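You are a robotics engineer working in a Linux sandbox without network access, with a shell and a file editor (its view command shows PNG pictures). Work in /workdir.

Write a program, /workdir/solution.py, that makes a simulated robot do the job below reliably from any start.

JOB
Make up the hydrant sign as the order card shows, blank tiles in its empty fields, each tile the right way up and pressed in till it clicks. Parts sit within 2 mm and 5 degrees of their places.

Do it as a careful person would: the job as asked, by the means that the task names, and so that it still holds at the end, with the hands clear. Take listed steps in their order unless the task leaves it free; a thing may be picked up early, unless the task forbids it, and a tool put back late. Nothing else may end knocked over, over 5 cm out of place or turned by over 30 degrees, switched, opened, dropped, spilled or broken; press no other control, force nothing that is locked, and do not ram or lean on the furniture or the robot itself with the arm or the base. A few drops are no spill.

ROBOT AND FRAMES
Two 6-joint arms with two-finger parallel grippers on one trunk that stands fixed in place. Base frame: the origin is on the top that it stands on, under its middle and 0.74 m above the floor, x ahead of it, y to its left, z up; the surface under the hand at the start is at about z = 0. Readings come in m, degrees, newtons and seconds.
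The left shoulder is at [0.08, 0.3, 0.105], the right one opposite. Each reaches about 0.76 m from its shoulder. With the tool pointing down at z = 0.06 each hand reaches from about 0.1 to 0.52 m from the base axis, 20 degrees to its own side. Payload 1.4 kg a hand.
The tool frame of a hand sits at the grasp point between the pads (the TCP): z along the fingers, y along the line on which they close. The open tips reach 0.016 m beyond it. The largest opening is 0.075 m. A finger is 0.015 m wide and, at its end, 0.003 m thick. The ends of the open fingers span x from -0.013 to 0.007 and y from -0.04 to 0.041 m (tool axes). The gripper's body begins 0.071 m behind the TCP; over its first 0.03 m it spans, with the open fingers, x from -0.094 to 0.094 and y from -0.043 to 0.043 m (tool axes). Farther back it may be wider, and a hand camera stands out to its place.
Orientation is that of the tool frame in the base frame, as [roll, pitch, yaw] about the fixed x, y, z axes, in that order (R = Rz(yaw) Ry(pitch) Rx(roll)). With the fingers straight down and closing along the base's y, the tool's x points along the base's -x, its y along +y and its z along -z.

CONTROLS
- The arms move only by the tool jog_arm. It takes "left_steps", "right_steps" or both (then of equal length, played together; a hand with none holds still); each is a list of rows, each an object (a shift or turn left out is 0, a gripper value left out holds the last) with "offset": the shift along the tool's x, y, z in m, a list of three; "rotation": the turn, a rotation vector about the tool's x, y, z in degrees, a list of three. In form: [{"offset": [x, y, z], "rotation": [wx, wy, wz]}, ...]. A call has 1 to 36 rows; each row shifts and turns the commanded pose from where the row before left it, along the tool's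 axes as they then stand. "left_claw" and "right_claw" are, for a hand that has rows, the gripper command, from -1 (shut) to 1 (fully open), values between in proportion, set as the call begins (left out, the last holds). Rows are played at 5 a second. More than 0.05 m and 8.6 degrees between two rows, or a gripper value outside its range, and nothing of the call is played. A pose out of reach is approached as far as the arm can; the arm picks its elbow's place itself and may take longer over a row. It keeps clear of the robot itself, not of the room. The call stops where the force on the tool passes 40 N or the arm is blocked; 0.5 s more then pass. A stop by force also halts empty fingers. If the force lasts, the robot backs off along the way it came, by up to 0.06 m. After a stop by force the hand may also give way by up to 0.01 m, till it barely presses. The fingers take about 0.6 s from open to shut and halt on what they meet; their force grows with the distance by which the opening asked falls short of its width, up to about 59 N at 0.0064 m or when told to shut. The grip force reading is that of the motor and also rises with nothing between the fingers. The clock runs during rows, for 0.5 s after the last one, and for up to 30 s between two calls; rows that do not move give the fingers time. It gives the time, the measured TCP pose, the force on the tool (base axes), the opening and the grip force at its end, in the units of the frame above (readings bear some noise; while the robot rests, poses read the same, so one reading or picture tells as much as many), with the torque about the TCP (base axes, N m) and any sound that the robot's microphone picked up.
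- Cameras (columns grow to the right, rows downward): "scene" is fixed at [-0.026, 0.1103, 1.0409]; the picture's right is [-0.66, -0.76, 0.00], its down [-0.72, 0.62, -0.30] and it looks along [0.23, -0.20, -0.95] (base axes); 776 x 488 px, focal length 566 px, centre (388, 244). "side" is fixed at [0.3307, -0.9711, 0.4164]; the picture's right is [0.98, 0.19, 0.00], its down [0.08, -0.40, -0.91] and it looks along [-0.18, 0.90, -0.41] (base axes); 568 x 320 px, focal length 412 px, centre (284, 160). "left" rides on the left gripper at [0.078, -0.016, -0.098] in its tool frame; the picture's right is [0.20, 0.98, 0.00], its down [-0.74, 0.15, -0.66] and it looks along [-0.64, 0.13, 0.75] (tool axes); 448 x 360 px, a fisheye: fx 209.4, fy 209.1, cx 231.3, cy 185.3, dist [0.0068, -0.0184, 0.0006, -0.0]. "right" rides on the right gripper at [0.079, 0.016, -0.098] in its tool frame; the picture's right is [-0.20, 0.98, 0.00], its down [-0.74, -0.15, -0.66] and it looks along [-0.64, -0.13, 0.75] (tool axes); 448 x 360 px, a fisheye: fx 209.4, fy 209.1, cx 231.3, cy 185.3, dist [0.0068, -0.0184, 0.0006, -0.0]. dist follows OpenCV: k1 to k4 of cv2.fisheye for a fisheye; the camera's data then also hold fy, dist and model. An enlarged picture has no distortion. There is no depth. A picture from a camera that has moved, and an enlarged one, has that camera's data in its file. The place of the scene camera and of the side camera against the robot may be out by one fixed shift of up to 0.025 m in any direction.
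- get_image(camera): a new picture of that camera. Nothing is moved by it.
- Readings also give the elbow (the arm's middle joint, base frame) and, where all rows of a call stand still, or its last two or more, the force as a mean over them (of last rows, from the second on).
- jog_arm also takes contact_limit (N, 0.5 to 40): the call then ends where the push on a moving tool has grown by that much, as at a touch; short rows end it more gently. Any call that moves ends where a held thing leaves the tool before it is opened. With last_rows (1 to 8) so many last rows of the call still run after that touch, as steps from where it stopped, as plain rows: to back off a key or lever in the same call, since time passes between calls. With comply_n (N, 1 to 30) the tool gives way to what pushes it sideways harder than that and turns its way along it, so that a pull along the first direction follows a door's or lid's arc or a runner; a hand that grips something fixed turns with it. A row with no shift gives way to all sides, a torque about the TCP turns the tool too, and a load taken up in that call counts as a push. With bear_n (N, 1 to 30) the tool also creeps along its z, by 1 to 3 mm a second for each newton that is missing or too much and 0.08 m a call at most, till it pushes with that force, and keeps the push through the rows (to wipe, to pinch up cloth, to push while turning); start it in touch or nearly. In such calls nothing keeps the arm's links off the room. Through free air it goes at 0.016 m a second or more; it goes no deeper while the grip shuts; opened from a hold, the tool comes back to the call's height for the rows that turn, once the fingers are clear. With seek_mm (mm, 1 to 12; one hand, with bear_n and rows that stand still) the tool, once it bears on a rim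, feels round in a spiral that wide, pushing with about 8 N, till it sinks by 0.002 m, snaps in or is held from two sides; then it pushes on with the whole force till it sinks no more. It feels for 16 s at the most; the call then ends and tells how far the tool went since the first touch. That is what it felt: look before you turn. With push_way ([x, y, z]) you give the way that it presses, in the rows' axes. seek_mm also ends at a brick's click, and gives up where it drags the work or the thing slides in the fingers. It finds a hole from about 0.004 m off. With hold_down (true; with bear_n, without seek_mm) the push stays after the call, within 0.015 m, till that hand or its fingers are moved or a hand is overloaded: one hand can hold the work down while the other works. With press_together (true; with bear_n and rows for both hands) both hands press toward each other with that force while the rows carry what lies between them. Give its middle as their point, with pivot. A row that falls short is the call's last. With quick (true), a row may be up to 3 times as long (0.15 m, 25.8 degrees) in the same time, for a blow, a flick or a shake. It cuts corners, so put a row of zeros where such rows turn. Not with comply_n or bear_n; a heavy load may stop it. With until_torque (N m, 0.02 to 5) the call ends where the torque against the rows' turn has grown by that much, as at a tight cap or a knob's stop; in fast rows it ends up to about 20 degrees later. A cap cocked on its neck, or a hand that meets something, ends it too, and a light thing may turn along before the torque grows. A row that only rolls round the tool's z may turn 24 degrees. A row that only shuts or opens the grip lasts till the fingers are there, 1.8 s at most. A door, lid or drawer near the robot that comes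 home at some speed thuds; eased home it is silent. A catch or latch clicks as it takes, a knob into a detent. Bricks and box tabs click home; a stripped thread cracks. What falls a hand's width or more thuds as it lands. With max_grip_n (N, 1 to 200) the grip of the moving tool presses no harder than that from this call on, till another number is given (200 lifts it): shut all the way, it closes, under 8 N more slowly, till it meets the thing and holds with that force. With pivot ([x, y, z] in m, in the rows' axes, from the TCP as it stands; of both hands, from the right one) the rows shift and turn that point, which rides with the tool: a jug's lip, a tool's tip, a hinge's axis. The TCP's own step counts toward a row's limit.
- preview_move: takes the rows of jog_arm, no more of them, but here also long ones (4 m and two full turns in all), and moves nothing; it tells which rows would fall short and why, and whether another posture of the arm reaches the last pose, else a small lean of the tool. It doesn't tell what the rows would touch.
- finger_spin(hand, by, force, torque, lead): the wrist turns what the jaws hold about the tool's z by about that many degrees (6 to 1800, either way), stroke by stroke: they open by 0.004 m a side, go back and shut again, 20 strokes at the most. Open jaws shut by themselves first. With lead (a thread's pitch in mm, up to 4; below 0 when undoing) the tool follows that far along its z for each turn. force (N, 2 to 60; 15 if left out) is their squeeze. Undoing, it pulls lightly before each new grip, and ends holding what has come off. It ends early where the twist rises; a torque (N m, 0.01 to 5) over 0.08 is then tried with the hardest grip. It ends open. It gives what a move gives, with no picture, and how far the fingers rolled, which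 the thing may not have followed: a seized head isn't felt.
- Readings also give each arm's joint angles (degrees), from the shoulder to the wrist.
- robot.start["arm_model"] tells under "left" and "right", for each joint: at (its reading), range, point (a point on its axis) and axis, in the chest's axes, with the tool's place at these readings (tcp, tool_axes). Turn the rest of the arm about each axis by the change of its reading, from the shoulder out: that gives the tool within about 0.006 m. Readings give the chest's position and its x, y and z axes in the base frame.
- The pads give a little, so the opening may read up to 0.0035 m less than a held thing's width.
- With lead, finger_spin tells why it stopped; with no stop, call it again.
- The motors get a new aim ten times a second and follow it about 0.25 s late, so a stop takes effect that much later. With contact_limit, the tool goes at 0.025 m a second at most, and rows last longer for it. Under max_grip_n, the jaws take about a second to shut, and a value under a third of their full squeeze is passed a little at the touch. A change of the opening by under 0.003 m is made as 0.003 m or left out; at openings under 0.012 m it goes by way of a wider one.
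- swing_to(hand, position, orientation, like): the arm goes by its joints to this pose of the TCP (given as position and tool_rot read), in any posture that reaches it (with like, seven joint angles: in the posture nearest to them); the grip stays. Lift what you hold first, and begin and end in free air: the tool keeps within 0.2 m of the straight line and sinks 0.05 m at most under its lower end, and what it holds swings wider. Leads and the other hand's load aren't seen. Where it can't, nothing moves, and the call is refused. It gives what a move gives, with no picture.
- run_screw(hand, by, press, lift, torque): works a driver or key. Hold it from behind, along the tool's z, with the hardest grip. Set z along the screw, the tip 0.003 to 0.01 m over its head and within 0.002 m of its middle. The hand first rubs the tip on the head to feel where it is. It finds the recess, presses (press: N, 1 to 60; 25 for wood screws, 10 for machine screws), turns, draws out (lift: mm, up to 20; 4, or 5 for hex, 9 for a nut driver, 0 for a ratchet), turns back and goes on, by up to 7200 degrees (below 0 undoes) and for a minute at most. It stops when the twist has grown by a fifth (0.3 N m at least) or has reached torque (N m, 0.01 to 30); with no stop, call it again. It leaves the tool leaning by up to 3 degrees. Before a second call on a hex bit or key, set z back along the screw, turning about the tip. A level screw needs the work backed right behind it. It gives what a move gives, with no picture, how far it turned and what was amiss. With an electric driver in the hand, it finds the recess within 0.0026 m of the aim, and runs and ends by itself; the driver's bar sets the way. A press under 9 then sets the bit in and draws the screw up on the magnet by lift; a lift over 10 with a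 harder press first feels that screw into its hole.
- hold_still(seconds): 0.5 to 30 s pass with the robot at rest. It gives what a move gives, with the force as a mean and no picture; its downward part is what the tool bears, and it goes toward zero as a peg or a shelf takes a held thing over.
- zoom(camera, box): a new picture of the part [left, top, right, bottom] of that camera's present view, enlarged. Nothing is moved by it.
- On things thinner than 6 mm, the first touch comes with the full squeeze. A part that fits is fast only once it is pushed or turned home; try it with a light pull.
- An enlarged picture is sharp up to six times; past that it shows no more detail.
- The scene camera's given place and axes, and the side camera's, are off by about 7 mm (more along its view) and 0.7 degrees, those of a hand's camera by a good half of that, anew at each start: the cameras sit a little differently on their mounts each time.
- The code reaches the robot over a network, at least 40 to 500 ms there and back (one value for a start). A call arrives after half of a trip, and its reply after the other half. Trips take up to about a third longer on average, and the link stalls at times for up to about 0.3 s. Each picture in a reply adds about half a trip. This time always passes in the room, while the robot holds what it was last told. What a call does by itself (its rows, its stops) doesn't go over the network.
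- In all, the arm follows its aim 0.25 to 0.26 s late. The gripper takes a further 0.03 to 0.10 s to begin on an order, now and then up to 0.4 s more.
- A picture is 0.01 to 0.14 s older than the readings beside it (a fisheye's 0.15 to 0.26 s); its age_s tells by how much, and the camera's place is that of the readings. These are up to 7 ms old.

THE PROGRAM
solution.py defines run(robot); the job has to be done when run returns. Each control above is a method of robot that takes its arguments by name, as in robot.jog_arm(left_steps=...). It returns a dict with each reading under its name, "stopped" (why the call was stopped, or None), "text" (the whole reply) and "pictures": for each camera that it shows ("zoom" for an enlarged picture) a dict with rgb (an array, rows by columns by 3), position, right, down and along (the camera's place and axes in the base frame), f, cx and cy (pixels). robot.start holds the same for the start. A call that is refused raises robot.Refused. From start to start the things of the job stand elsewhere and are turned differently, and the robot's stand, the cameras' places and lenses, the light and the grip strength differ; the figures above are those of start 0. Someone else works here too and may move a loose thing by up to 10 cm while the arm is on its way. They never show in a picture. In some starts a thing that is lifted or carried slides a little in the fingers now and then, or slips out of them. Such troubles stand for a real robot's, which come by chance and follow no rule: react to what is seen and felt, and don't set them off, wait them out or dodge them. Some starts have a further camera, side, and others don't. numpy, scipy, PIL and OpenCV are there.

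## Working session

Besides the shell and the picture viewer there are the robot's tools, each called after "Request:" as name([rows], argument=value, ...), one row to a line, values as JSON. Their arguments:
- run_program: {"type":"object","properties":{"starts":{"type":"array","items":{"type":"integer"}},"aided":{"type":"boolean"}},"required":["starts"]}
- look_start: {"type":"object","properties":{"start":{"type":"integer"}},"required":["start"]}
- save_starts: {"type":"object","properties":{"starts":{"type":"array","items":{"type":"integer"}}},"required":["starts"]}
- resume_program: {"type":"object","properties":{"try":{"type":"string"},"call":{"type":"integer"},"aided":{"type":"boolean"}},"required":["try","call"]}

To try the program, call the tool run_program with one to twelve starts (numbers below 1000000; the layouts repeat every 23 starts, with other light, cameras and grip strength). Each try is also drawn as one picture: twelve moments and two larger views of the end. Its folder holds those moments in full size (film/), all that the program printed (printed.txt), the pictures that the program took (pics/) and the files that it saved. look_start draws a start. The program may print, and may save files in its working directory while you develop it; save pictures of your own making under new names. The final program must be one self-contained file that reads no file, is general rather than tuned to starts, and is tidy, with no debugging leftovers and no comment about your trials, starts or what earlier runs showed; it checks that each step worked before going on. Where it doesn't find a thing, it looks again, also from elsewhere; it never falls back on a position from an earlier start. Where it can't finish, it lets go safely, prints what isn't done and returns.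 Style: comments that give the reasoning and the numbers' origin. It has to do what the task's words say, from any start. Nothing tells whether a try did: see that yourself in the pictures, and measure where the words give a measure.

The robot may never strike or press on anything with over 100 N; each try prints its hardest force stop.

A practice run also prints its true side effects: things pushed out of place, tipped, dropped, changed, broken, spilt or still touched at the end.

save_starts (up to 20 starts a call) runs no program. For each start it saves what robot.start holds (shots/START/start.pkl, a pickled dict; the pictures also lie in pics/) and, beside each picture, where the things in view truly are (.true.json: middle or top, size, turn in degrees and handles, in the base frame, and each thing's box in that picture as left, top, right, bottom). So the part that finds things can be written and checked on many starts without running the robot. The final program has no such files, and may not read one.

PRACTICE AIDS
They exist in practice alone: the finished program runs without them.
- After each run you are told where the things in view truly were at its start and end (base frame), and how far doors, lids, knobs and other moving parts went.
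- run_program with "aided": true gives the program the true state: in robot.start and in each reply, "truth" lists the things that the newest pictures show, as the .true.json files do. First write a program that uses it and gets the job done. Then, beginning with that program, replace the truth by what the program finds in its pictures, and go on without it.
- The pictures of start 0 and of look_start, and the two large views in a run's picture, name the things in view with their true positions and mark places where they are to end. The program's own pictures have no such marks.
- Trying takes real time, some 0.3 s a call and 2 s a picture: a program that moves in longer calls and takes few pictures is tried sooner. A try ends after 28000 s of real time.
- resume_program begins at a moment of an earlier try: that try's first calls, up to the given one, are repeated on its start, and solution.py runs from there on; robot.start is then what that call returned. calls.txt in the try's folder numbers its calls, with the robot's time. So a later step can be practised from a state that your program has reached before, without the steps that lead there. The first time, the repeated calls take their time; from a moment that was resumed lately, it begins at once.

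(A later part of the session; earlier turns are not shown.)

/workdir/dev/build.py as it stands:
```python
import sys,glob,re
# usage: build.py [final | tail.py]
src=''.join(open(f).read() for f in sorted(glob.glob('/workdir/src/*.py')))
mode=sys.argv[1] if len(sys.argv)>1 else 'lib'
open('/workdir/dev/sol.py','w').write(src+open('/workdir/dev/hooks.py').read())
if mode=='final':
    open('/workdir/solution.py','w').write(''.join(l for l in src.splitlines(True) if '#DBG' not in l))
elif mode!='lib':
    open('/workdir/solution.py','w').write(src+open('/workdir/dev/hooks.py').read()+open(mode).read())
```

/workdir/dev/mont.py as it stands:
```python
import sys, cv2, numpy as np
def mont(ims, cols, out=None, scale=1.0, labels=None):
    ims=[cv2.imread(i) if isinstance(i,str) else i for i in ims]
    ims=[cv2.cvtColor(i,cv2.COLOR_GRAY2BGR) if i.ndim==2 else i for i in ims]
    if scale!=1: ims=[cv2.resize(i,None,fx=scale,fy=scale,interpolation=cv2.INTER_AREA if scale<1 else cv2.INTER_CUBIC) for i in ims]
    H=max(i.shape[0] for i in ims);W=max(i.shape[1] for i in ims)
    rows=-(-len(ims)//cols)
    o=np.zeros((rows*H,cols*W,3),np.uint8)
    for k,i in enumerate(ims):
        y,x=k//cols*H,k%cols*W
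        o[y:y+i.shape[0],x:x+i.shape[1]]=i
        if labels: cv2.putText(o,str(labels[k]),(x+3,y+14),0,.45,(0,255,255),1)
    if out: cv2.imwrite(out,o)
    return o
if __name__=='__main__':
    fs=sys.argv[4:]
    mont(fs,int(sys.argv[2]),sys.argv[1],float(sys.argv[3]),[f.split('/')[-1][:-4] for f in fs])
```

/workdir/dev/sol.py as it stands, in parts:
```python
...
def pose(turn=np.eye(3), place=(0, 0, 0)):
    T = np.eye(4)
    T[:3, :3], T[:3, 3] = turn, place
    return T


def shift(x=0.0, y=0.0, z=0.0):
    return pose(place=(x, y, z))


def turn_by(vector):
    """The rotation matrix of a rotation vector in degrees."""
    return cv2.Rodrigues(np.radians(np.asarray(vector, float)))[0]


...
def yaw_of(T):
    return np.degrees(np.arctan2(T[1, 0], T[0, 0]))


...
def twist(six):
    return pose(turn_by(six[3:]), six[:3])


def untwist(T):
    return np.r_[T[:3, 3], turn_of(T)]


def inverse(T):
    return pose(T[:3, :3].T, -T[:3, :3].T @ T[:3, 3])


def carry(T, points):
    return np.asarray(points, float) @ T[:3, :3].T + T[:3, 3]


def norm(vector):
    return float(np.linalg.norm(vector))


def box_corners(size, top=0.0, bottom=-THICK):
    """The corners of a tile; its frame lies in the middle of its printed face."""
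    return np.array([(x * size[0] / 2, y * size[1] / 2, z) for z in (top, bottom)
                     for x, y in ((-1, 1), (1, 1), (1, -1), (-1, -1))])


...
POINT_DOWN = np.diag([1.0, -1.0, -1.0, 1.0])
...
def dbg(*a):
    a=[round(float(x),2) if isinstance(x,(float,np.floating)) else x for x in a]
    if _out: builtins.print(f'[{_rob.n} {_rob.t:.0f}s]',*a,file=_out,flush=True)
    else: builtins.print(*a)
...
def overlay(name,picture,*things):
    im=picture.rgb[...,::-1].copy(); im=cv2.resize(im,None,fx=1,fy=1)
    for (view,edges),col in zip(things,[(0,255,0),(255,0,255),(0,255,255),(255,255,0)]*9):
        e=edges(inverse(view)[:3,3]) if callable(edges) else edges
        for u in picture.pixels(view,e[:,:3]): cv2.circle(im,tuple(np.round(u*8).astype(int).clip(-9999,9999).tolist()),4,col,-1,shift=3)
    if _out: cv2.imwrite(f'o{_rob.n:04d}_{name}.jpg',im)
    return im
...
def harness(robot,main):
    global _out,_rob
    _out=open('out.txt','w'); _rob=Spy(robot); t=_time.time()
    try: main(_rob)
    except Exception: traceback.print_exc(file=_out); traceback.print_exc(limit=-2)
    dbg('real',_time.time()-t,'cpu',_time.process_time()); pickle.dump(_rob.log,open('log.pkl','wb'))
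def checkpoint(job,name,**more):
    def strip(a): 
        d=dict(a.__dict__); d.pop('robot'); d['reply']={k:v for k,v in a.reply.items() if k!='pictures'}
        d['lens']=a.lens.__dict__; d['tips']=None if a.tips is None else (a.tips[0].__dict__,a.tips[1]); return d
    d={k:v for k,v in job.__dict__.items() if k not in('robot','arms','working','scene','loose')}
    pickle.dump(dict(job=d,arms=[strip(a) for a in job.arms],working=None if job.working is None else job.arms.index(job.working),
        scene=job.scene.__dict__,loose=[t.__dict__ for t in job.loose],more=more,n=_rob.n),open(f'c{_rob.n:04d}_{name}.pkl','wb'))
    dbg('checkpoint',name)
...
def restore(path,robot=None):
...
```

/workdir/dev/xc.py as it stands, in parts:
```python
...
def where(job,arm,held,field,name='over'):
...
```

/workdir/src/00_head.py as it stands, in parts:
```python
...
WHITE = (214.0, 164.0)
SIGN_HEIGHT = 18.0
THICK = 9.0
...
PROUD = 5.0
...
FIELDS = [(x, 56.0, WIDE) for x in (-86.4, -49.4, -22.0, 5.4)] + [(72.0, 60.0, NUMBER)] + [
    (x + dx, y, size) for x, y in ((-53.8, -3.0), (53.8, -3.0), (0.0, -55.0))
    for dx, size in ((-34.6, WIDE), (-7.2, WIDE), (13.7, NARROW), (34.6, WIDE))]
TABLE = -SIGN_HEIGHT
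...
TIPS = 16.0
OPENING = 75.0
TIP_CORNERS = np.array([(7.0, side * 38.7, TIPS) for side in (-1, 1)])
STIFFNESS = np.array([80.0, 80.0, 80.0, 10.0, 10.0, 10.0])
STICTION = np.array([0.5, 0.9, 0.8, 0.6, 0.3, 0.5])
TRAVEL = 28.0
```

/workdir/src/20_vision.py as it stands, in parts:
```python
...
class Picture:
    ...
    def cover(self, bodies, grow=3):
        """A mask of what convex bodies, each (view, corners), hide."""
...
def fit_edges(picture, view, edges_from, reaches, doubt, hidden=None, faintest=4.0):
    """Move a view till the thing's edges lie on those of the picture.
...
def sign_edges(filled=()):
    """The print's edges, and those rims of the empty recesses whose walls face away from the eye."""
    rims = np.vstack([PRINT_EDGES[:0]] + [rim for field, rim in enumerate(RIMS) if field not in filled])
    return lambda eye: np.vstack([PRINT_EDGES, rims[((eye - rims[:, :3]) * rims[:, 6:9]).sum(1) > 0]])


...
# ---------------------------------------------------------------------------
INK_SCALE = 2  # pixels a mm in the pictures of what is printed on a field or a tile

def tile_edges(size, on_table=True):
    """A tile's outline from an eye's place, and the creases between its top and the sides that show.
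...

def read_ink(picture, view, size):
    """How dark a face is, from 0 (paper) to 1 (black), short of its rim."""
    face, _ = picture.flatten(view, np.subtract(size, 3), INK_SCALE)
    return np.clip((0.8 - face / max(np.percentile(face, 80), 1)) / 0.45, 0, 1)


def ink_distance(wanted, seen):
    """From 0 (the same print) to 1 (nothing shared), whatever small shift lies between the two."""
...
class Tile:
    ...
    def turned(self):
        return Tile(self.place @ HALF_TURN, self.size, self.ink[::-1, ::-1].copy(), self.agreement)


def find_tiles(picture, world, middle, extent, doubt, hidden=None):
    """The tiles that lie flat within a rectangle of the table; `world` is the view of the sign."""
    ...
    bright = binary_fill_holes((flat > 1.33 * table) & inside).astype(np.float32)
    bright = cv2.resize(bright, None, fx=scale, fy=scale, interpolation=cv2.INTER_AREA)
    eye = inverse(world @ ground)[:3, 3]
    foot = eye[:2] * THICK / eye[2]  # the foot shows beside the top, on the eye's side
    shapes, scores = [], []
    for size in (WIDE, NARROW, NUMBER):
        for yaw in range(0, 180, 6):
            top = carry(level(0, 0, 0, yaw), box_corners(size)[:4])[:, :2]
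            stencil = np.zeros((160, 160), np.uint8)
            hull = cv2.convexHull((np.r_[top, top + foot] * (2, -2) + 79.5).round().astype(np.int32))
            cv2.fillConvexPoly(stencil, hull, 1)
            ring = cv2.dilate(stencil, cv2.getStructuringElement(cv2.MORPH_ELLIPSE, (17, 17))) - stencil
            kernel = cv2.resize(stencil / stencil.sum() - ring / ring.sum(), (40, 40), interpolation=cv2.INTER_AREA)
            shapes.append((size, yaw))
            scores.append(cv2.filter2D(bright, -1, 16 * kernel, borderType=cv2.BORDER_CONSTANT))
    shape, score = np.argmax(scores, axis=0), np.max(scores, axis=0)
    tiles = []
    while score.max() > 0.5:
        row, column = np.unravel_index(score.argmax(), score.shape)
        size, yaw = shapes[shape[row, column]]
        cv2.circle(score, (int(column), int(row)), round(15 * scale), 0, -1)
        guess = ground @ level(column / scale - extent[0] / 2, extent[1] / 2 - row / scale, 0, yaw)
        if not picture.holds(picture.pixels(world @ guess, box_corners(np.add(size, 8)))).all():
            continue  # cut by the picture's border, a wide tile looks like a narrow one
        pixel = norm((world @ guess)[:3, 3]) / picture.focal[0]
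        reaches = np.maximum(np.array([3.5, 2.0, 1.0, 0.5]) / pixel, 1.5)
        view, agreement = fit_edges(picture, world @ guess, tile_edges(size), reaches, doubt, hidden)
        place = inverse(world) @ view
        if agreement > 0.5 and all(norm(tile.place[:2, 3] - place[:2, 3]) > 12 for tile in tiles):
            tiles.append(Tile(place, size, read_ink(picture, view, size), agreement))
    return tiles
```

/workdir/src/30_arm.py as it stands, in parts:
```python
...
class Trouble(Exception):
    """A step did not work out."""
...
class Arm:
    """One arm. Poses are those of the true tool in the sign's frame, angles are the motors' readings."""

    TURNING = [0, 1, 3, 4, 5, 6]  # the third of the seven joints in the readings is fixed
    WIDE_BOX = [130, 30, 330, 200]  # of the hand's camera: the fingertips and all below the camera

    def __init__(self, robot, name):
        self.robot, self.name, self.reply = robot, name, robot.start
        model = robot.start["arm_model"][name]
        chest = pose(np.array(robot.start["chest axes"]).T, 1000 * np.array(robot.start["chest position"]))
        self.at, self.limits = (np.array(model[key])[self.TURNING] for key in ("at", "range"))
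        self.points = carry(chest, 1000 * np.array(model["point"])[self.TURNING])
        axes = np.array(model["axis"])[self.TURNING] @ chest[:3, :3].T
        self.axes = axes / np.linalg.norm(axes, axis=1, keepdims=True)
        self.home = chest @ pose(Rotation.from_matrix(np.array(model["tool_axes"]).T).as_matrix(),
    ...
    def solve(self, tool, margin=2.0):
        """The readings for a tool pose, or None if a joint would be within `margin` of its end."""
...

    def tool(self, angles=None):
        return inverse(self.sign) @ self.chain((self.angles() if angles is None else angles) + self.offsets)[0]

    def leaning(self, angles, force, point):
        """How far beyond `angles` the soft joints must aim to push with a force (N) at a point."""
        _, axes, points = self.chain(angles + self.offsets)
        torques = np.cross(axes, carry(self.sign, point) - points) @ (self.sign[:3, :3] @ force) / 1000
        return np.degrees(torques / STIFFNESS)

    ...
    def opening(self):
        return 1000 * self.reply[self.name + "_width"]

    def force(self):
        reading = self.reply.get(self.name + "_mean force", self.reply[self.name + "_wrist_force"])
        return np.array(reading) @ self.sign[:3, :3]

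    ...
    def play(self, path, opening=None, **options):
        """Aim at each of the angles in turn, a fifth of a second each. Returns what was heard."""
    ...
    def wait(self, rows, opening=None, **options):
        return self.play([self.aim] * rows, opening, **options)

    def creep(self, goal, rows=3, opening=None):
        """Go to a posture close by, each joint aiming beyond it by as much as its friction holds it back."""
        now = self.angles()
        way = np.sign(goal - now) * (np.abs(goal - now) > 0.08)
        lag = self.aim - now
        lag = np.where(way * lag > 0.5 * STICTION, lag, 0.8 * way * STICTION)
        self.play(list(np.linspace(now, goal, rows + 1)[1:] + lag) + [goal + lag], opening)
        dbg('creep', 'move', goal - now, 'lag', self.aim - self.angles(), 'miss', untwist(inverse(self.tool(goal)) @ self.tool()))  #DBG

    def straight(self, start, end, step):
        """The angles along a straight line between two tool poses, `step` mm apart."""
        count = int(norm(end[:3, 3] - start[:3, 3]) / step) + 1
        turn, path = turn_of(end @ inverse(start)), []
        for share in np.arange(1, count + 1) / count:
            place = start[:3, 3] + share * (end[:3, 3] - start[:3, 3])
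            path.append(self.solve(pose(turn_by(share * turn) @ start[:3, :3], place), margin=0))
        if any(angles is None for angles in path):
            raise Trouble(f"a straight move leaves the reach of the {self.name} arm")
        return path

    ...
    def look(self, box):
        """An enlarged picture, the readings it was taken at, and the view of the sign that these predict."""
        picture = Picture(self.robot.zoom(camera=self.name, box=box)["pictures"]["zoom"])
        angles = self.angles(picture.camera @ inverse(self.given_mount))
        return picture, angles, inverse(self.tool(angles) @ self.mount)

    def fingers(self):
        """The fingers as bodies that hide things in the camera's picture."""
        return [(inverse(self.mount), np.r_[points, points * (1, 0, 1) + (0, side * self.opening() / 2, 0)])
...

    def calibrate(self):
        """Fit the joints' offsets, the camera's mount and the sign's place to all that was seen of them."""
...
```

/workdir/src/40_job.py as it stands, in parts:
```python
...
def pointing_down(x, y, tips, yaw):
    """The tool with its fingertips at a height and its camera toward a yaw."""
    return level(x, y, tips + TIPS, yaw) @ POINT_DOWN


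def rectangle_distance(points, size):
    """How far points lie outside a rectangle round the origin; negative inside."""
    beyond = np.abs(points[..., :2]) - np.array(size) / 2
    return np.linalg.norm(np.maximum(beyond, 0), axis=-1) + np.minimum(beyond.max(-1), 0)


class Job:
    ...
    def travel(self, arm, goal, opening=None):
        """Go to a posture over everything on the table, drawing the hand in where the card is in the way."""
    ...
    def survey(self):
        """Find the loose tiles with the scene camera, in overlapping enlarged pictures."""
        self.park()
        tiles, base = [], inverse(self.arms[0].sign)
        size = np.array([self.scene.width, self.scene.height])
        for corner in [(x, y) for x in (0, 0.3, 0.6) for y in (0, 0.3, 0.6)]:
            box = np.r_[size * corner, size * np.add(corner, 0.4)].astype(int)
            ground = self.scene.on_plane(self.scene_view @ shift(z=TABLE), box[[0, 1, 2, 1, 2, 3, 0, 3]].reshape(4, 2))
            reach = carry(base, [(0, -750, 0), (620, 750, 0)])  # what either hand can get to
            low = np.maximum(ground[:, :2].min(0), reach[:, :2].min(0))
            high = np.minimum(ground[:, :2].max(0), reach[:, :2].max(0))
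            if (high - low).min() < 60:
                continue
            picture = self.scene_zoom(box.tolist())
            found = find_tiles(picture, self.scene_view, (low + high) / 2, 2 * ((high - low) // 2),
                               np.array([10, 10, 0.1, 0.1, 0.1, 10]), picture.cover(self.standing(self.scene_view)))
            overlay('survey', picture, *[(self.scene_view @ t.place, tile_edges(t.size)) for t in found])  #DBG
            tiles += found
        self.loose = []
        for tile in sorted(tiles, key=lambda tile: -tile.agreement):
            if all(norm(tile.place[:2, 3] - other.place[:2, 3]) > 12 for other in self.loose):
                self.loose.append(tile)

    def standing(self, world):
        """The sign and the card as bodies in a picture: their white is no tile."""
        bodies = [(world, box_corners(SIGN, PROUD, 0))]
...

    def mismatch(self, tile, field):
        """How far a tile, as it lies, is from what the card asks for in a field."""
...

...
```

View /workdir/view/a.png

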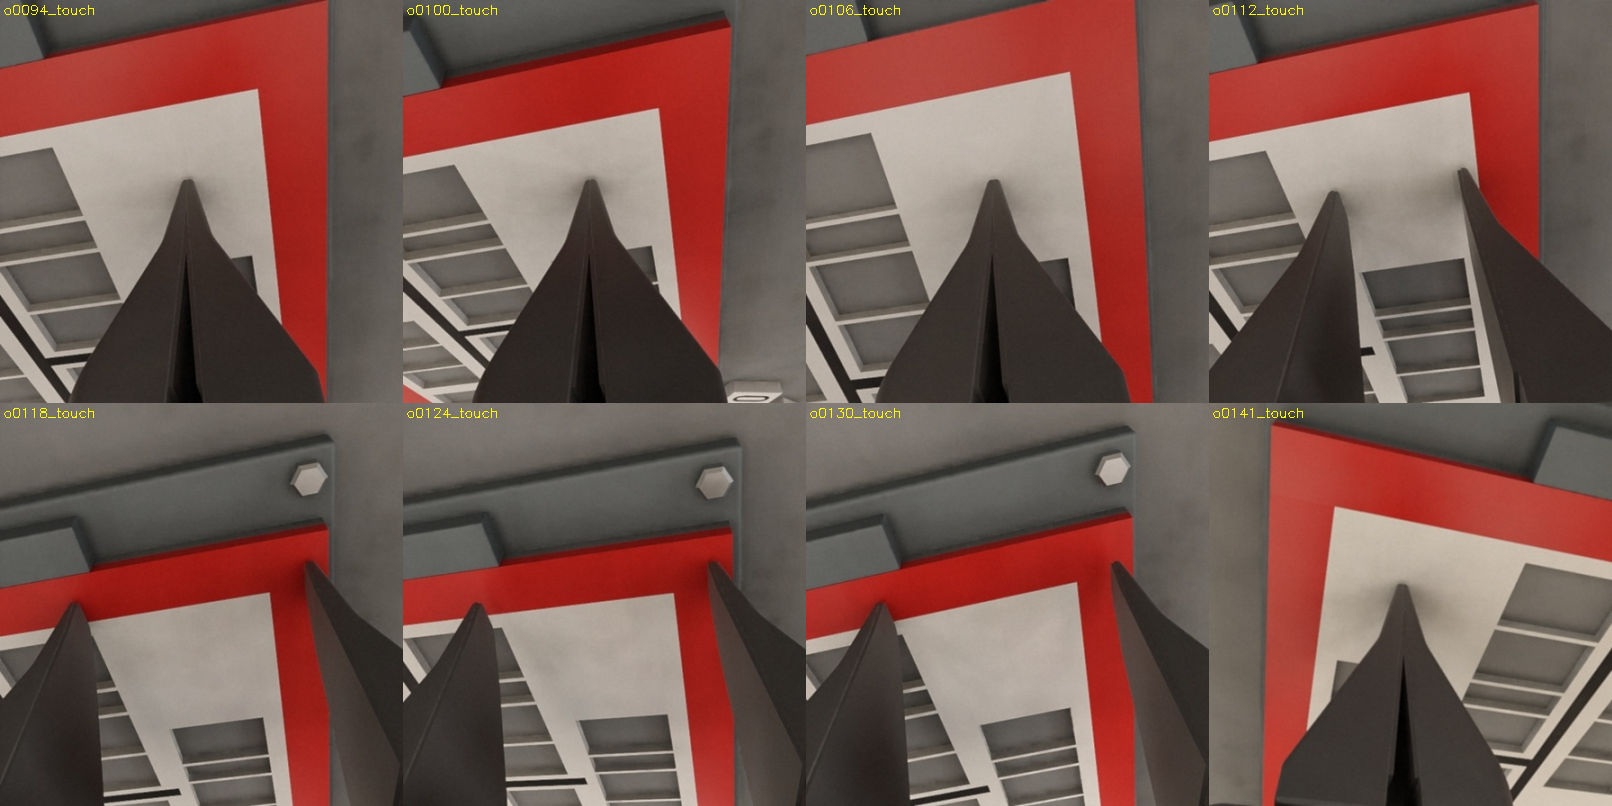

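```bash
cd /workdir && python3 - <<'E'
p='src/00_head.py'; s=open(p).read()
s=s.replace("SIGN_HEIGHT = 18.0","SIGN_HEIGHT = 16.0").replace("(7.0, side * 38.7, TIPS)","(7.0, side * 38.7, TIPS - 1.8)")
s+="GRIP = 4.6\n"
open(p,'w').write(s)
p='src/20_vision.py'; s=open(p).read()
s=s.replace('''            stencil = np.zeros((160, 160), np.uint8)
            hull = cv2.convexHull((np.r_[top, top + foot] * (2, -2) + 79.5).round().astype(np.int32))
            cv2.fillConvexPoly(stencil, hull, 1)
            ring = cv2.dilate(stencil, cv2.getStructuringElement(cv2.MORPH_ELLIPSE, (17, 17))) - stencil
            kernel = cv2.resize(stencil / stencil.sum() - ring / ring.sum(), (40, 40), interpolation=cv2.INTER_AREA)
''','''            face, whole = (cv2.fillConvexPoly(np.zeros((160, 160), np.uint8), cv2.convexHull(
                (corners * (2, -2) + 79.5).round().astype(np.int32)), 1) for corners in (top, np.r_[top, top + foot]))
            ring = cv2.dilate(whole, cv2.getStructuringElement(cv2.MORPH_ELLIPSE, (17, 17))) - whole
            kernel = cv2.resize(face / face.sum() - ring / ring.sum(), (40, 40), interpolation=cv2.INTER_AREA)
''')
s=s.replace('''        pixel = norm((world @ guess)[:3, 3]) / picture.focal[0]
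        reaches = np.maximum(np.array([3.5, 2.0, 1.0, 0.5]) / pixel, 1.5)
        view, agreement = fit_edges(picture, world @ guess, tile_edges(size), reaches, doubt, hidden)
''','''        view, agreement = fit_tile(picture, world @ guess, size, doubt, hidden)
''')
s=s.replace('''def read_ink(''','''def fit_tile(picture, view, size, doubt, hidden):
    """Fit a tile that lies on the table: first along the table, then in height and tilt as well."""
    pixel = norm(view[:3, 3]) / picture.focal[0]
    for reaches, freedom in (((3.0, 2.0, 1.0), ALONG_TABLE), ((1.0, 0.6, 0.4), doubt)):
        view, agreement = fit_edges(picture, view, tile_edges(size), np.maximum(np.divide(reaches, pixel), 1.5),
                                    freedom, hidden)
    return view, agreement


def read_ink(''')
s=s.replace('''INK_SCALE = 2 ''','''ALONG_TABLE = np.array([10, 10, 0.02, 0.02, 0.02, 10])
INK_SCALE = 2 ''')
open(p,'w').write(s)
p='src/40_job.py'; s=open(p).read()
s=s.replace("np.array([10, 10, 0.1, 0.1, 0.1, 10]), picture","ALONG_TABLE, picture")
open(p,'w').write(s)
p='src/30_arm.py'; s=open(p).read()
a=s.index("    def creep("); b=s.index("    def straight(")
s=s[:a]+'''    def creep(self, goal, opening=None):
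        """Go to a posture close by, each joint aiming beyond it by as much as its friction holds it back."""
        now = self.angles()
        way = np.sign(goal - now) * (np.abs(goal - now) > 0.08)
        lag = self.aim - now
        lag = np.where(way * lag > 0.3 * STICTION, lag, 0.7 * way * STICTION)
        count = int(np.clip(np.abs(goal - now)[:3].max() / 0.4, 2, 10))
        self.play(list(np.linspace(now, goal, count + 1)[1:] + lag) + [goal + lag] * 2, opening)
        dbg('creep', now, 'move', goal - now, 'used', lag, 'lag', self.aim - self.angles(), 'miss', untwist(inverse(self.tool(goal)) @ self.tool()))  #DBG

'''+s[b:]
s=s.replace('''    def tool(self, angles=None):''','''    def reach(self, tool):
        """The readings for a tool pose that is needed."""
        angles = self.solve(tool, margin=0)
        if angles is None:
            raise Trouble(f"a move leaves the reach of the {self.name} arm")
        return angles

    def tool(self, angles=None):''')
s=s.replace('''            path.append(self.solve(pose(turn_by(share * turn) @ start[:3, :3], place), margin=0))
        if any(angles is None for angles in path):
            raise Trouble(f"a straight move leaves the reach of the {self.name} arm")
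''','''            path.append(self.reach(pose(turn_by(share * turn) @ start[:3, :3], place)))
''')
s=s.replace('''  # of the hand's camera: the fingertips and all below the camera
''','''  # of the hand's camera: the fingertips and all below the camera
    NEAR_BOX = [160, 105, 300, 245]  # what is between the fingers, and 40 mm round it
''')
open(p,'w').write(s)
E
cat > src/50_handle.py <<'E'

    # -- taking a tile --
    def take(self, arm, tile, yaw):
        """Grip a tile by the upper half of two sides and lift it. Returns its pose in the tool's frame."""
        grip, width = gripping(yaw), across(tile.size, yaw)
        self.travel(arm, arm.reach(raised(tile.place @ grip)), width + 2 * FINGER_GAP)
        arm.wait(1)
        picture, _, world = arm.look([140, 60, 320, 230])
        found = find_tiles(picture, world, tile.place[:2, 3], (240, 240), ON_TABLE,
                           picture.cover(arm.fingers() + self.standing(world), 4))
        overlay('tiles', picture, *[(world @ t.place, tile_edges(t.size)) for t in found])  #DBG
        same = [seen for other in found for seen in (other, other.turned()) if seen.size == tile.size
                and norm(seen.place[:2, 3] - tile.place[:2, 3]) < 20 and abs(yaw_of(inverse(tile.place) @ seen.place)) < 20
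                and ink_distance(tile.ink, seen.ink) < SAME_INK]
        if not same:
            raise Trouble("a tile is not where it was seen")
        place = same[0].place
        dbg('seen', same[0].agreement, untwist(inverse(tile.place) @ place), ink_distance(tile.ink, same[0].ink))  #DBG
        height = 11.0
        for _ in range(12):
            arm.creep(arm.reach(shift(z=height) @ place @ grip))
            picture, angles, world = arm.look(arm.NEAR_BOX)
            view, agreement = fit_tile(picture, world @ place, tile.size, ON_TABLE, picture.cover(arm.fingers(), 4))
            overlay('near', picture, (view, tile_edges(tile.size)))  #DBG
            if agreement < 0.5:
                raise Trouble("a tile has gone from under the hand")
            place, held = inverse(world) @ view, arm.mount @ view
            off = untwist(inverse(held) @ inverse(grip))
            dbg('near', height, agreement, 'place', untwist(place), 'off', off)  #DBG
            centred = np.abs(off[:2]).max() < 2.5 and np.abs(off[3:5]).max() < 2
            if centred and -1.2 < off[2] < 1.2:
                break
            height = 0.0 if centred and off[2] > 0 else 11.0
        else:
            raise Trouble("the fingers do not settle beside a tile")
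        arm.aim = arm.aim
        arm.wait(4, 0)
        arm.play(arm.straight(arm.tool(), raised(arm.tool()), 8))
        # The fingers square the tile up between them; along them it stays as it lay.
        squared = untwist(grip @ inverse(held @ grip @ inverse(grip)) * 1)
        slid = untwist(held @ grip) * (1, 0, 1, 0, 1, 0)
        return self.feel(arm, twist(slid) @ inverse(grip), tile.size, width)[0]

    def feel(self, arm, held, size, width):
        """Look at the tile in the hand. Returns its pose in the tool's frame, and the picture."""
        if abs(arm.opening() - width + 1) > 2.5:
            raise Trouble("the tile is not in the hand")
        arm.wait(1)
        picture, angles, world = arm.look(arm.NEAR_BOX)
        view, agreement = fit_edges(picture, inverse(arm.mount) @ held, tile_edges(size, False), (6, 3, 2),
                                    np.array([0.3, 0.1, 0.3, 0.2, 0.5, 0.2]), picture.cover(arm.fingers(), 7))
        dbg('held', agreement, arm.opening(), untwist(POINT_DOWN @ arm.mount @ view), 'moved', untwist(inverse(held) @ arm.mount @ view))  #DBG
        overlay('held', picture, (view, tile_edges(size, False)))  #DBG
        return arm.mount @ view, picture

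    # -- setting a tile in its field --
    def locate(self, arm, held, size):
        """The tool's true pose over the sign, and what turns true poses into those of the arm's model."""
        picture, angles, world = arm.look(arm.NEAR_BOX)
        bodies = arm.fingers() + [(world @ seat(field), box_corners(np.add(FIELDS[field][2], 3))) for field in self.filled]
        hidden = picture.cover(bodies + [(inverse(arm.mount) @ held, box_corners(size))], 4)
        view, agreement = fit_edges(picture, world, sign_edges(self.filled), (14, 8, 4, 2, 2), np.array([10, 10, 10, 1, 1, 1]), hidden)
        overlay('locate', picture, (view, sign_edges(self.filled)), (inverse(arm.mount) @ held, tile_edges(size, False)))  #DBG
        tool = inverse(arm.mount @ view)
        dbg('locate', agreement, untwist(inverse(tool) @ arm.tool(angles)), 'F', arm.force())  #DBG
        return tool, arm.tool(angles) @ inverse(tool)

    def insert(self, arm, held, field, way):
        size = FIELDS[field][2]
        self.travel(arm, arm.reach(raised(tipped(field, way, BACK, 0) @ inverse(held))))
        held = self.feel(arm, held, size, size[1])[0]
        drift = np.eye(4)

        def aim(place, push=(0, 0), down=0.0):
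            angles = arm.reach(drift @ place @ inverse(held))
            return angles + arm.leaning(angles, np.r_[way * push, -down], carry(drift @ place, (0, 0, -THICK)))

        for attempt in range(3):
            for _ in range(3):
                arm.creep(aim(tipped(field, way, BACK, -5)))
                tool, drift = self.locate(arm, held, size)
                off = untwist(inverse(tipped(field, way, BACK, -5)) @ tool @ held)
                dbg('hover', off)  #DBG
                if np.abs(off[:2]).max() < 2:
                    break
            path = [aim(tipped(field, way, BACK, depth), down=down) for depth, down in ((-3, 1), (-1, 2), (1, 3), (1.5, 3))]
            path += [aim(tipped(field, way, (BACK, 0), 2), (0, push), 3) for push in (2, 4, 6, 6)]
            path += [aim(tipped(field, way, 0, 2), push, 3) for push in ((2, 5), (4, 3), (6, 1), (6, 1), (4, 4), (1, 6), (1, 6))]
            arm.play(path)
            dbg('cornered', untwist(inverse(seat(field)) @ self.locate(arm, held, size)[0] @ held))  #DBG
            arm.play([aim(tipped(field, way, 0, 2 + share, 1 - share), (2, 2), 4 + 2 * share) for share in (0.25, 0.5, 0.75, 1, 1)])
            off = untwist(inverse(seat(field)) @ self.locate(arm, held, size)[0] @ held)
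            dbg('flat', off)  #DBG
            for down in (10, 16, 22, 28):  #DBG
                arm.play([aim(seat(field), down=down)] * 2)  #DBG
                dbg('pressed', down, untwist(inverse(seat(field)) @ self.locate(arm, held, size)[0] @ held))  #DBG
            arm.play([aim(seat(field), down=down) for down in (10, 0, 0)])
            arm.wait(2, size[1] + 6)
            arm.play([aim(shift(z=up) @ seat(field)) for up in (5, 10, 20, 20)])
            self.filled.add(field)
            self.locate(arm, held, size)
            return
E
python3 - <<'E'
p='/workdir/src/40_job.py'; s=open(p).read()
s=s.replace('''def rectangle_distance(''','''FINGER_GAP = 6.0
BACK = 3.5
SAME_INK = 0.13
ON_TABLE = np.array([10, 10, 3, 0.1, 0.1, 10])


def gripping(yaw):
    """The tool in the frame of a tile that it grips, with its camera toward a yaw."""
    return pointing_down(0, 0, GRIP - THICK, yaw)


def across(size, yaw):
    """How wide a tile is between the fingers."""
    return size[0] if yaw % 180 else size[1]


def raised(tool, tips=TRAVEL):
    return shift(z=tips + TIPS - tool[2, 3]) @ tool


def seat(field):
    """The pose of a field's tile when it is home."""
    return shift(*FIELDS[field][:2], PROUD)


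def tipped(field, way, back, depth, share=1.0):
    """A tile with its corner toward `way` lowest, `back` short of the recess's corner and `depth` in it."""
    x, y, size = FIELDS[field]
    corner = np.r_[way * size / 2, -THICK]
    slopes = np.minimum(np.degrees(2.2 / np.array(size)), 8) * way * share
    tilt = turn_by((-slopes[1], slopes[0], 0))
    return pose(tilt, np.r_[(x, y) + corner[:2] - way * back, -depth] - tilt @ corner)


def rectangle_distance(''')
open(p,'w').write(s)
p='/workdir/src/50_handle.py'; s=open(p).read()
s=s.replace("        arm.aim = arm.aim\n","").replace("        squared = untwist(grip @ inverse(held @ grip @ inverse(grip)) * 1)\n","")
open(p,'w').write(s)
E
cat > dev/x5.py <<'E'
def main(robot):
    job,m=restore('/workdir/runs/010_start3/c0089_prep.pkl',robot)
    for a in job.arms: a.calibrate()
    for t in job.loose: t.place[2,3]=TABLE+THICK
    arm=job.arms[1]
    for field in (8,0):
        tile=min([t for u in job.loose for t in (u,u.turned())],key=lambda t:job.mismatch(t,field)+abs(yaw_of(t.place))/1000)
        held=job.take(arm,tile,0)
        checkpoint(job,'taken',held=held,field=field)
        job.insert(arm,held,field,np.array([1,1]))
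        checkpoint(job,'set',held=held,field=field)
def run(robot): harness(robot,main)
E
python3 dev/build.py dev/x5.py
```

```text
(no output)
```

Request:
resume_program(try="010_start3", call=89)

```text
start 3: the program ran to its end; ended at 201 s after 54 calls; force stops 0; side effects: sign tile1 is still touched; picture: runs/015_start3/film.png
truly, at the start (base frame, m): letter tile middle [0.238, -0.259, 0.005], turned -117.0 degrees; digit tile middle [0.173, 0.267, 0.005], turned -89.0 degrees; digit tile middle [0.449, -0.203, 0.005], turned -37.0 degrees; digit tile middle [0.19, 0.152, 0.005], turned -111.0 degrees; number tile middle [0.416, -0.308, 0.005], turned -6.0 degrees; digit tile middle [0.396, -0.377, 0.005], turned 51.0 degrees; digit tile middle [0.291, 0.17, 0.005], turned -81.0 degrees; comma tile middle [0.35, 0.309, 0.005], turned -83.0 degrees; digit tile middle [0.327, -0.256, 0.005], turned -88.0 degrees; blank tile middle [0.345, -0.206, 0.005], turned -95.0 degrees; blank tile middle [0.405, 0.228, 0.005], turned -72.0 degrees; narrow blank tile middle [0.15, -0.186, 0.005], turned -166.0 degrees; blank tile middle [0.169, 0.208, 0.005], turned -54.0 degrees; blank tile middle [0.447, 0.163, 0.005], turned -128.0 degrees; digit tile middle [0.318, 0.263, 0.005], turned -105.0 degrees; comma tile middle [0.198, -0.425, 0.005], turned 34.0 degrees
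truly, at the end (base frame, m): letter tile middle [0.235, -0.26, 0.042], turned -117.0 degrees; digit tile middle [0.173, 0.267, 0.005], turned -89.0 degrees; digit tile middle [0.449, -0.203, 0.005], turned -37.0 degrees; digit tile middle [0.19, 0.152, 0.005], turned -111.0 degrees; number tile middle [0.416, -0.308, 0.005], turned -6.0 degrees; digit tile middle [0.396, -0.377, 0.005], turned 51.0 degrees; digit tile middle [0.291, 0.17, 0.005], turned -81.0 degrees; comma tile middle [0.35, 0.309, 0.005], turned -83.0 degrees; digit tile middle [0.315, -0.001, 0.018], turned -90.0 degrees; blank tile middle [0.345, -0.206, 0.005], turned -95.0 degrees; blank tile middle [0.405, 0.228, 0.005], turned -72.0 degrees; narrow blank tile middle [0.15, -0.186, 0.005], turned -166.0 degrees; blank tile middle [0.169, 0.208, 0.005], turned -54.0 degrees; blank tile middle [0.447, 0.163, 0.005], turned -128.0 degrees; digit tile middle [0.318, 0.263, 0.005], turned -105.0 degrees; comma tile middle [0.198, -0.425, 0.005], turned 34.0 degrees
Traceback (most recent call last):
  File "solution.py", line 969, in insert
    self.travel(arm, arm.reach(raised(tipped(field, way, BACK, 0) @ inverse(held))))
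                     ~~~~~~~~~^^^^^^^^^^^^^^^^^^^^^^^^^^^^^^^^^^^^^^^^^^^^^^^^^^^^^
  File "solution.py", line 505, in reach
    raise Trouble(f"a move leaves the reach of the {self.name} arm")
<run_path>.Trouble: a move leaves the reach of the right arm
```

```bash
cd /workdir && cat runs/015_start3/out.txt | cut -c1-270; python3 dev/mont.py view/a.png 6 0.7 $(ls runs/015_start3/o*.jpg | head -18)
```

```text
[89 0s] left cal [  0.46   0.25   3.83   1.49   0.49   0.03  -0.67  -7.04  -0.36   0.1   -0.36 301.57 -18.84  17.74 -90.18] rms 1.04
[89 0s] right cal [ -0.02   0.62   4.59  -1.34  -0.3   -0.47   0.11  -0.45   0.22   0.05   0.09 292.68 -14.3   16.09 -89.24] rms 0.79
[93 133s] seen 1.0 [ 1.99 -0.2   0.77  0.01  0.01 -0.25] 0.03
[94 137s] creep [ 21.19  -0.22 119.14  56.1   91.5  -71.17] move [-0.56  1.67  4.97 -6.85 -0.16 -0.2 ] used [-0.35  0.63  0.26 -0.22 -0.15 -0.35] lag [-0.17  0.64  0.18 -0.22 -0.19  0.08] miss [ 1.04 -0.04  0.26 -0.06  0.06 -0.25]
[95 137s] near 11.0 0.79 place [238.41   8.56  -6.93   0.02   0.     1.57] off [ 0.3   0.33 11.81 -0.16 -0.11  0.16]
[96 139s] creep [ 20.45   1.44 124.19  49.25  91.38 -71.8 ] move [ 0.18  1.02  1.78 -2.88 -0.03  0.4 ] used [ 0.35  0.64  0.56 -0.22 -0.    0.35] lag [ 0.18  0.59  0.09  0.01 -0.01  0.2 ] miss [-0.05  2.09  1.97 -0.27  0.1  -0.02]
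[97 139s] near 0.0 0.79 place [236.95   8.11  -7.19   0.03  -0.     1.73] off [ 0.88 -1.56 -1.75 -0.32 -0.16 -0.19]
[98 142s] creep [ 20.79   2.5  126.44  46.15  91.36 -71.26] move [ 0.19 -1.08 -2.06  2.84 -0.    0.04] used [ 0.18 -0.63 -0.56  0.42 -0.    0.  ] lag [ 0.22 -0.62 -0.53  0.37 -0.11 -0.1 ] miss [ 0.5  -0.   -0.22  0.02  0.11  0.14]
[99 142s] near 11.0 0.79 place [237.29   8.28  -6.08   0.05  -0.01   1.81] off [-0.27 -0.11 10.6  -0.04 -0.09 -0.24]
[100 144s] creep [ 20.94   1.41 124.35  49.04  91.47 -71.12] move [-0.03  0.93  1.53 -2.49 -0.1  -0.24] used [-0.    0.63  0.56 -0.42 -0.11 -0.35] lag [ 0.03  0.58  0.03  0.13 -0.19 -0.33] miss [ 0.65  0.81  2.25 -0.    0.08  0.01]
[101 144s] near 0.0 0.79 place [237.42   8.4   -6.83   0.06  -0.01   1.71] off [ 0.04 -0.64 -1.28 -0.09 -0.03  0.06]
[102 147s] creep [ 20.87   2.39 126.4   46.    91.45 -71.38] move [-0.01 -1.   -2.09  3.05 -0.07  0.08] used [-0.   -0.63 -0.56  0.42 -0.    0.35] lag [-0.06 -0.77 -0.4   0.34 -0.12 -0.12] miss [-0.07 -0.14 -0.18 -0.01  0.13  0.41]
[103 147s] near 11.0 0.79 place [237.54   8.31  -6.3    0.08  -0.02   1.73] off [-0.4   0.22 10.63 -0.04 -0.1  -0.46]
[104 150s] creep [ 20.93   1.52 124.16  49.13  91.5  -70.83] move [-0.07  0.81  1.78 -2.65 -0.11 -0.5 ] used [-0.    0.63  0.56 -0.42 -0.12 -0.35] lag [ 0.08  0.81  0.07 -0.12 -0.09 -0.42] miss [ 0.74  1.44  1.23 -0.03 -0.02  0.15]
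[105 150s] near 0.0 0.79 place [237.63   8.46  -7.02   0.09  -0.02   1.64] off [ 0.2  -1.25 -0.6  -0.08 -0.05 -0.08]
[109 155s] held 0.63 37.1 [ -0.39   0.12 -11.01  -0.02   0.28   0.01] moved [-0.18  0.12 -0.01 -0.02  0.23  0.01]
[109 155s] checkpoint taken
[113 160s] held 0.8 37.1 [ -0.49   0.3  -11.12   0.02   0.24   0.08] moved [-0.1   0.18 -0.11  0.04 -0.03  0.07]
[114 164s] creep [ 54.83  30.92  78.22  63.28  86.32 -35.92] move [ 0.04  1.07  2.67 -3.28 -0.49  0.49] used [ 0.    0.56  0.56 -0.42 -0.44  0.44] lag [-0.    0.55  0.42 -0.27 -0.66  0.23] miss [ 0.49 -0.31  0.56  0.17  0.13  0.21]
[115 164s] locate 1.0 [-1.15  0.64  0.88 -0.16 -0.22 -0.08] F [-0.24 -0.01  0.26]
[115 164s] hover [ 1.32  1.35  0.54  0.32 -0.4  -0.31]
[117 168s] locate 1.0 [ 2.51 -3.45  0.29  0.4   0.19  0.13] F [-0.78 -6.29  2.7 ]
[117 168s] cornered [-0.2   0.69  1.87 -2.97  4.33  0.04]
[119 170s] locate 1.0 [ 1.63 -1.07  1.48 -0.08  0.1   0.2 ] F [ 0.18 -1.5   3.5 ]
[119 170s] flat [-0.35  0.38  0.36 -0.17  0.4   0.11]
[121 172s] locate 1.0 [-1.44  1.13  2.36 -0.3  -0.26 -0.11] F [ 1.5  -0.32  8.2 ]
[121 172s] pressed 10 [-0.39  0.36  0.26  0.08  0.19  0.04]
[123 174s] locate 1.0 [-1.42  0.93  3.22 -0.43 -0.37 -0.05] F [ 0.79 -1.11 14.7 ]
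[123 174s] pressed 16 [-0.4   0.37  0.27  0.06  0.14  0.04]
[125 176s] locate 1.0 [-1.59  0.87  4.57 -0.48 -0.4  -0.04] F [-0.71 -0.39 20.4 ]
[125 176s] pressed 22 [-0.45  0.37  0.27  0.01 -0.09 -0.04]
[127 178s] locate 1.0 [-1.56  1.55  5.91 -0.65 -0.35 -0.05] F [-0.01 -0.7  25.2 ]
[127 178s] pressed 28 [-0.48  0.36  0.28  0.01 -0.16 -0.12]
[131 183s] locate 1.0 [ 0.08  0.15  0.06 -0.08 -0.13 -0.03] F [ 1.2  -0.22 -0.6 ]
[131 183s] checkpoint set
[135 188s] seen 1.0 [ 1.54  0.79  0.69  0.01  0.01 -0.21] 0.03
[136 192s] creep [ 26.22 -14.67 131.53  58.23  91.58 -36.74] move [-1.01  1.33  5.65 -7.27 -0.23 -0.93] used [-0.52  0.63  0.46 -0.42 -0.23 -0.64] lag [-0.2   0.24  0.39 -0.37 -0.34 -0.44] miss [ 1.37 -0.61  1.15 -0.16  0.38  0.12]
[137 192s] near 11.0 0.79 place [240.97 -79.97  -6.85   0.02  -0.01 -27.61] off [ 0.61  0.98 10.5  -0.16 -0.44 -0.12]
[138 195s] creep [ 24.9  -12.95 137.24  50.9   91.46 -37.86] move [ 0.37  0.65  1.99 -3.04 -0.09  0.27] used [ 0.35  0.63  0.39 -0.37 -0.34  0.35] lag [ 0.13  0.25  0.38 -0.26 -0.13  0.22] miss [-0.66  1.16  1.16 -0.35  0.1  -0.09]
[139 195s] near 0.0 0.79 place [240.13 -80.3   -6.71   0.05  -0.02 -27.48] off [-0.47 -0.55 -1.19 -0.38 -0.15 -0.13]
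[143 200s] held 0.71 37.1 [  0.35   0.13 -10.48   0.15   0.24   0.22] moved [-0.12  0.13 -0.07  0.15  0.09  0.22]
[143 200s] checkpoint taken
Traceback (most recent call last):
  File "solution.py", line 1034, in harness
    try: main(_rob)
         ~~~~^^^^^^
  File "solution.py", line 1066, in main
    job.insert(arm,held,field,np.array([1,1]))
    ~~~~~~~~~~^^^^^^^^^^^^^^^^^^^^^^^^^^^^^^^^
  File "solution.py", line 969, in insert
    self.travel(arm, arm.reach(raised(tipped(field, way, BACK, 0) @ inverse(held))))
                     ~~~~~~~~~^^^^^^^^^^^^^^^^^^^^^^^^^^^^^^^^^^^^^^^^^^^^^^^^^^^^^
  File "solution.py", line 505, in reach
    raise Trouble(f"a move leaves the reach of the {self.name} arm")
<run_path>.Trouble: a move leaves the reach of the right arm
[143 200s] real 54.61 cpu 1.8
```

View /workdir/view/a.png

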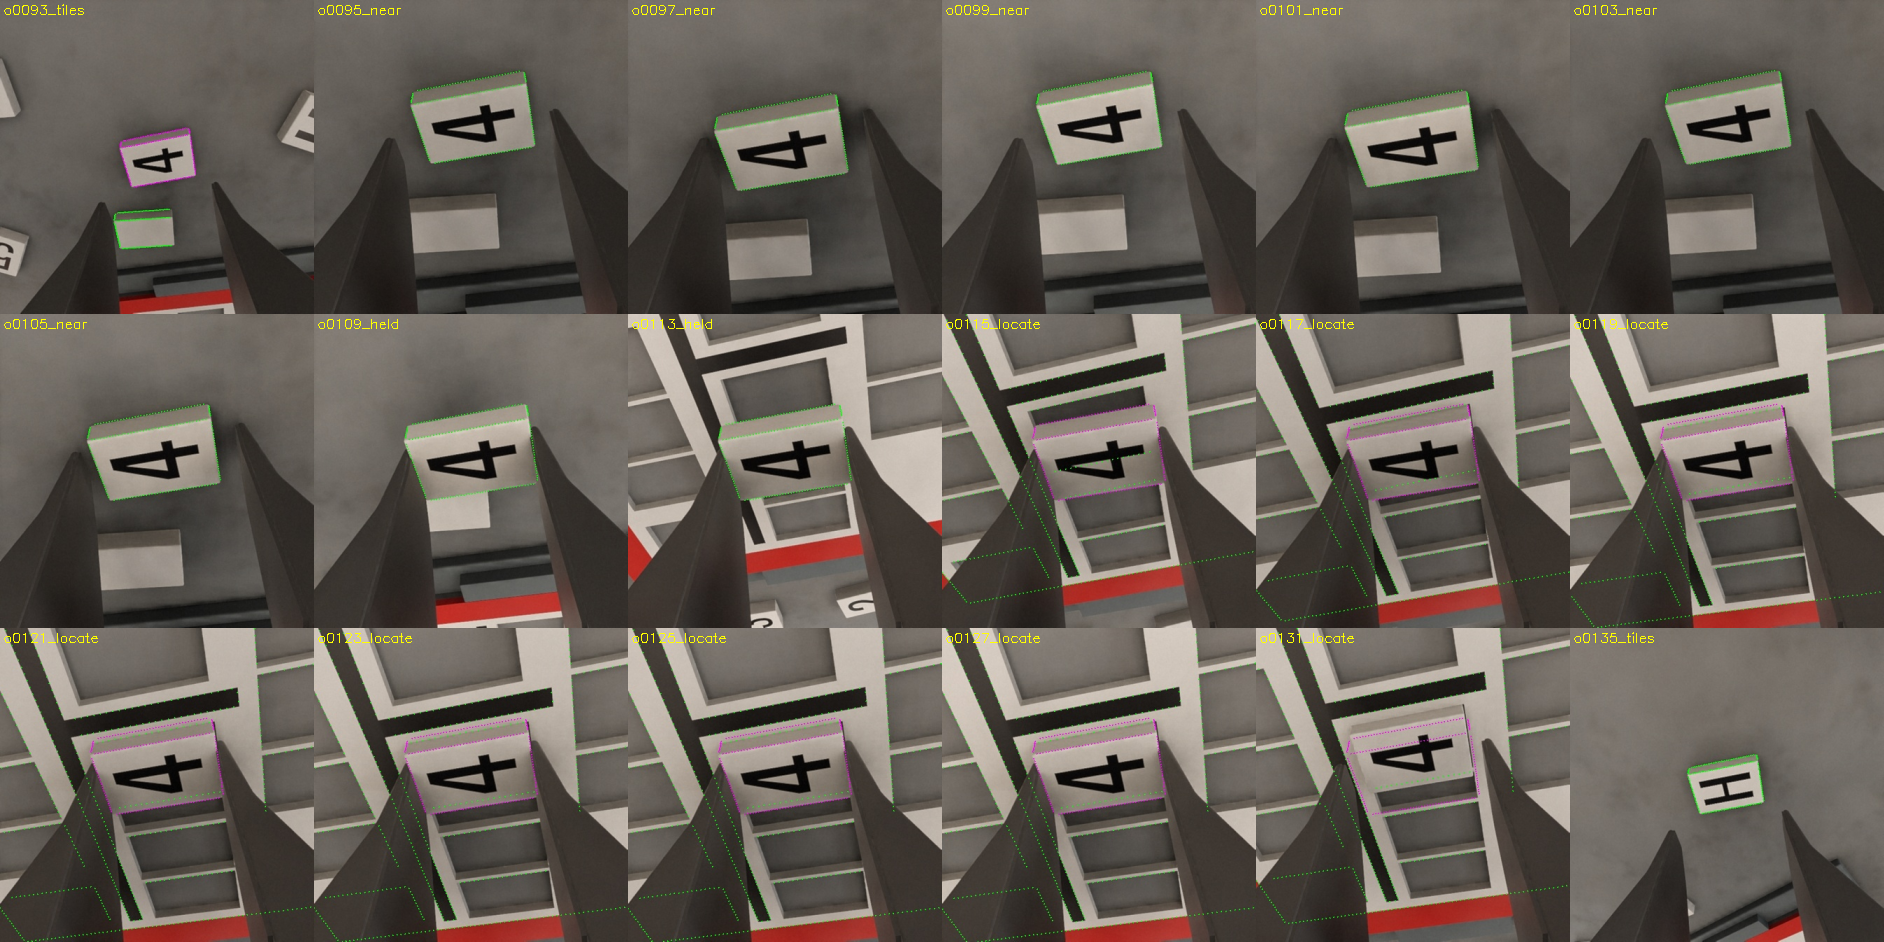

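```bash
cd /workdir && cat > dev/x6.py <<'E'
def main(robot):
    job,m=restore('/workdir/runs/015_start3/c0131_set.pkl',robot)
    arm=job.arms[1]; field=8; x,y,size=FIELDS[field]
    def aim(tips,f=0):
        T=pointing_down(x,y,tips,0); q=arm.reach(T); return q+arm.leaning(q,np.array([0,0,-f]),carry(T,(0,0,TIPS)))
    def look(name):
        picture,angles,world=arm.look(arm.NEAR_BOX)
        hidden=picture.cover(arm.fingers()+[(world@seat(8),box_corners((31,44)))],4)
        w,ag=fit_edges(picture,world,sign_edges(job.filled),(14,8,4,2,2),np.array([10,10,10,1,1,1]),hidden)
        v,ag2=fit_edges(picture,w@seat(8),tile_edges(size,False),(6,3,2),np.array([.2,.2,3,.2,.2,.2]),picture.cover(arm.fingers(),6))
        overlay(name,picture,(v,tile_edges(size,False)))
        dbg(name,ag,'tips',carry(shift(-x,-y)@inverse(arm.mount@w),(0,0,TIPS)),'tile',ag2,untwist(shift(-x,-y)@inverse(w)@v),'F',arm.force(),arm.reply['text'][arm.reply['text'].find('chest axes')+60:].replace('\n',' | '))
    arm.wait(3,0); look('closed')
    arm.play([aim(t) for t in (20,15,12,10,8,7)]); look('near')
    for f in (4,8,12,16,20,24,28,32,36):
        arm.play([aim(5,f)]*3); look('press%d'%f)
    arm.play([aim(t,f) for t,f in ((5,15),(5,0),(15,0),(25,0),(25,0))],60); look('up')
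def run(robot): harness(robot,main)
E
python3 dev/build.py dev/x6.py
```

```text
(no output)
```

Request:
resume_program(try="015_start3", call=131)

```text
start 3: the program ran to its end; ended at 209 s after 24 calls; force stops 0; side effects: none; picture: runs/016_start3/film.png
truly, at the start (base frame, m): letter tile middle [0.238, -0.259, 0.005], turned -117.0 degrees; digit tile middle [0.173, 0.267, 0.005], turned -89.0 degrees; digit tile middle [0.449, -0.203, 0.005], turned -37.0 degrees; digit tile middle [0.19, 0.152, 0.005], turned -111.0 degrees; number tile middle [0.416, -0.308, 0.005], turned -6.0 degrees; digit tile middle [0.396, -0.377, 0.005], turned 51.0 degrees; digit tile middle [0.291, 0.17, 0.005], turned -81.0 degrees; comma tile middle [0.35, 0.309, 0.005], turned -83.0 degrees; digit tile middle [0.327, -0.256, 0.005], turned -88.0 degrees; blank tile middle [0.345, -0.206, 0.005], turned -95.0 degrees; blank tile middle [0.405, 0.228, 0.005], turned -72.0 degrees; narrow blank tile middle [0.15, -0.186, 0.005], turned -166.0 degrees; blank tile middle [0.169, 0.208, 0.005], turned -54.0 degrees; blank tile middle [0.447, 0.163, 0.005], turned -128.0 degrees; digit tile middle [0.318, 0.263, 0.005], turned -105.0 degrees; comma tile middle [0.198, -0.425, 0.005], turned 34.0 degrees
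truly, at the end (base frame, m): letter tile middle [0.238, -0.259, 0.005], turned -117.0 degrees; digit tile middle [0.173, 0.267, 0.005], turned -89.0 degrees; digit tile middle [0.449, -0.203, 0.005], turned -37.0 degrees; digit tile middle [0.19, 0.152, 0.005], turned -111.0 degrees; number tile middle [0.416, -0.308, 0.005], turned -6.0 degrees; digit tile middle [0.396, -0.377, 0.005], turned 51.0 degrees; digit tile middle [0.291, 0.17, 0.005], turned -81.0 degrees; comma tile middle [0.35, 0.309, 0.005], turned -83.0 degrees; digit tile middle [0.315, -0.001, 0.017], turned -90.0 degrees; blank tile middle [0.345, -0.206, 0.005], turned -95.0 degrees; blank tile middle [0.405, 0.228, 0.005], turned -72.0 degrees; narrow blank tile middle [0.15, -0.186, 0.005], turned -166.0 degrees; blank tile middle [0.169, 0.208, 0.005], turned -54.0 degrees; blank tile middle [0.447, 0.163, 0.005], turned -128.0 degrees; digit tile middle [0.318, 0.263, 0.005], turned -105.0 degrees; comma tile middle [0.198, -0.425, 0.005], turned 34.0 degrees
```

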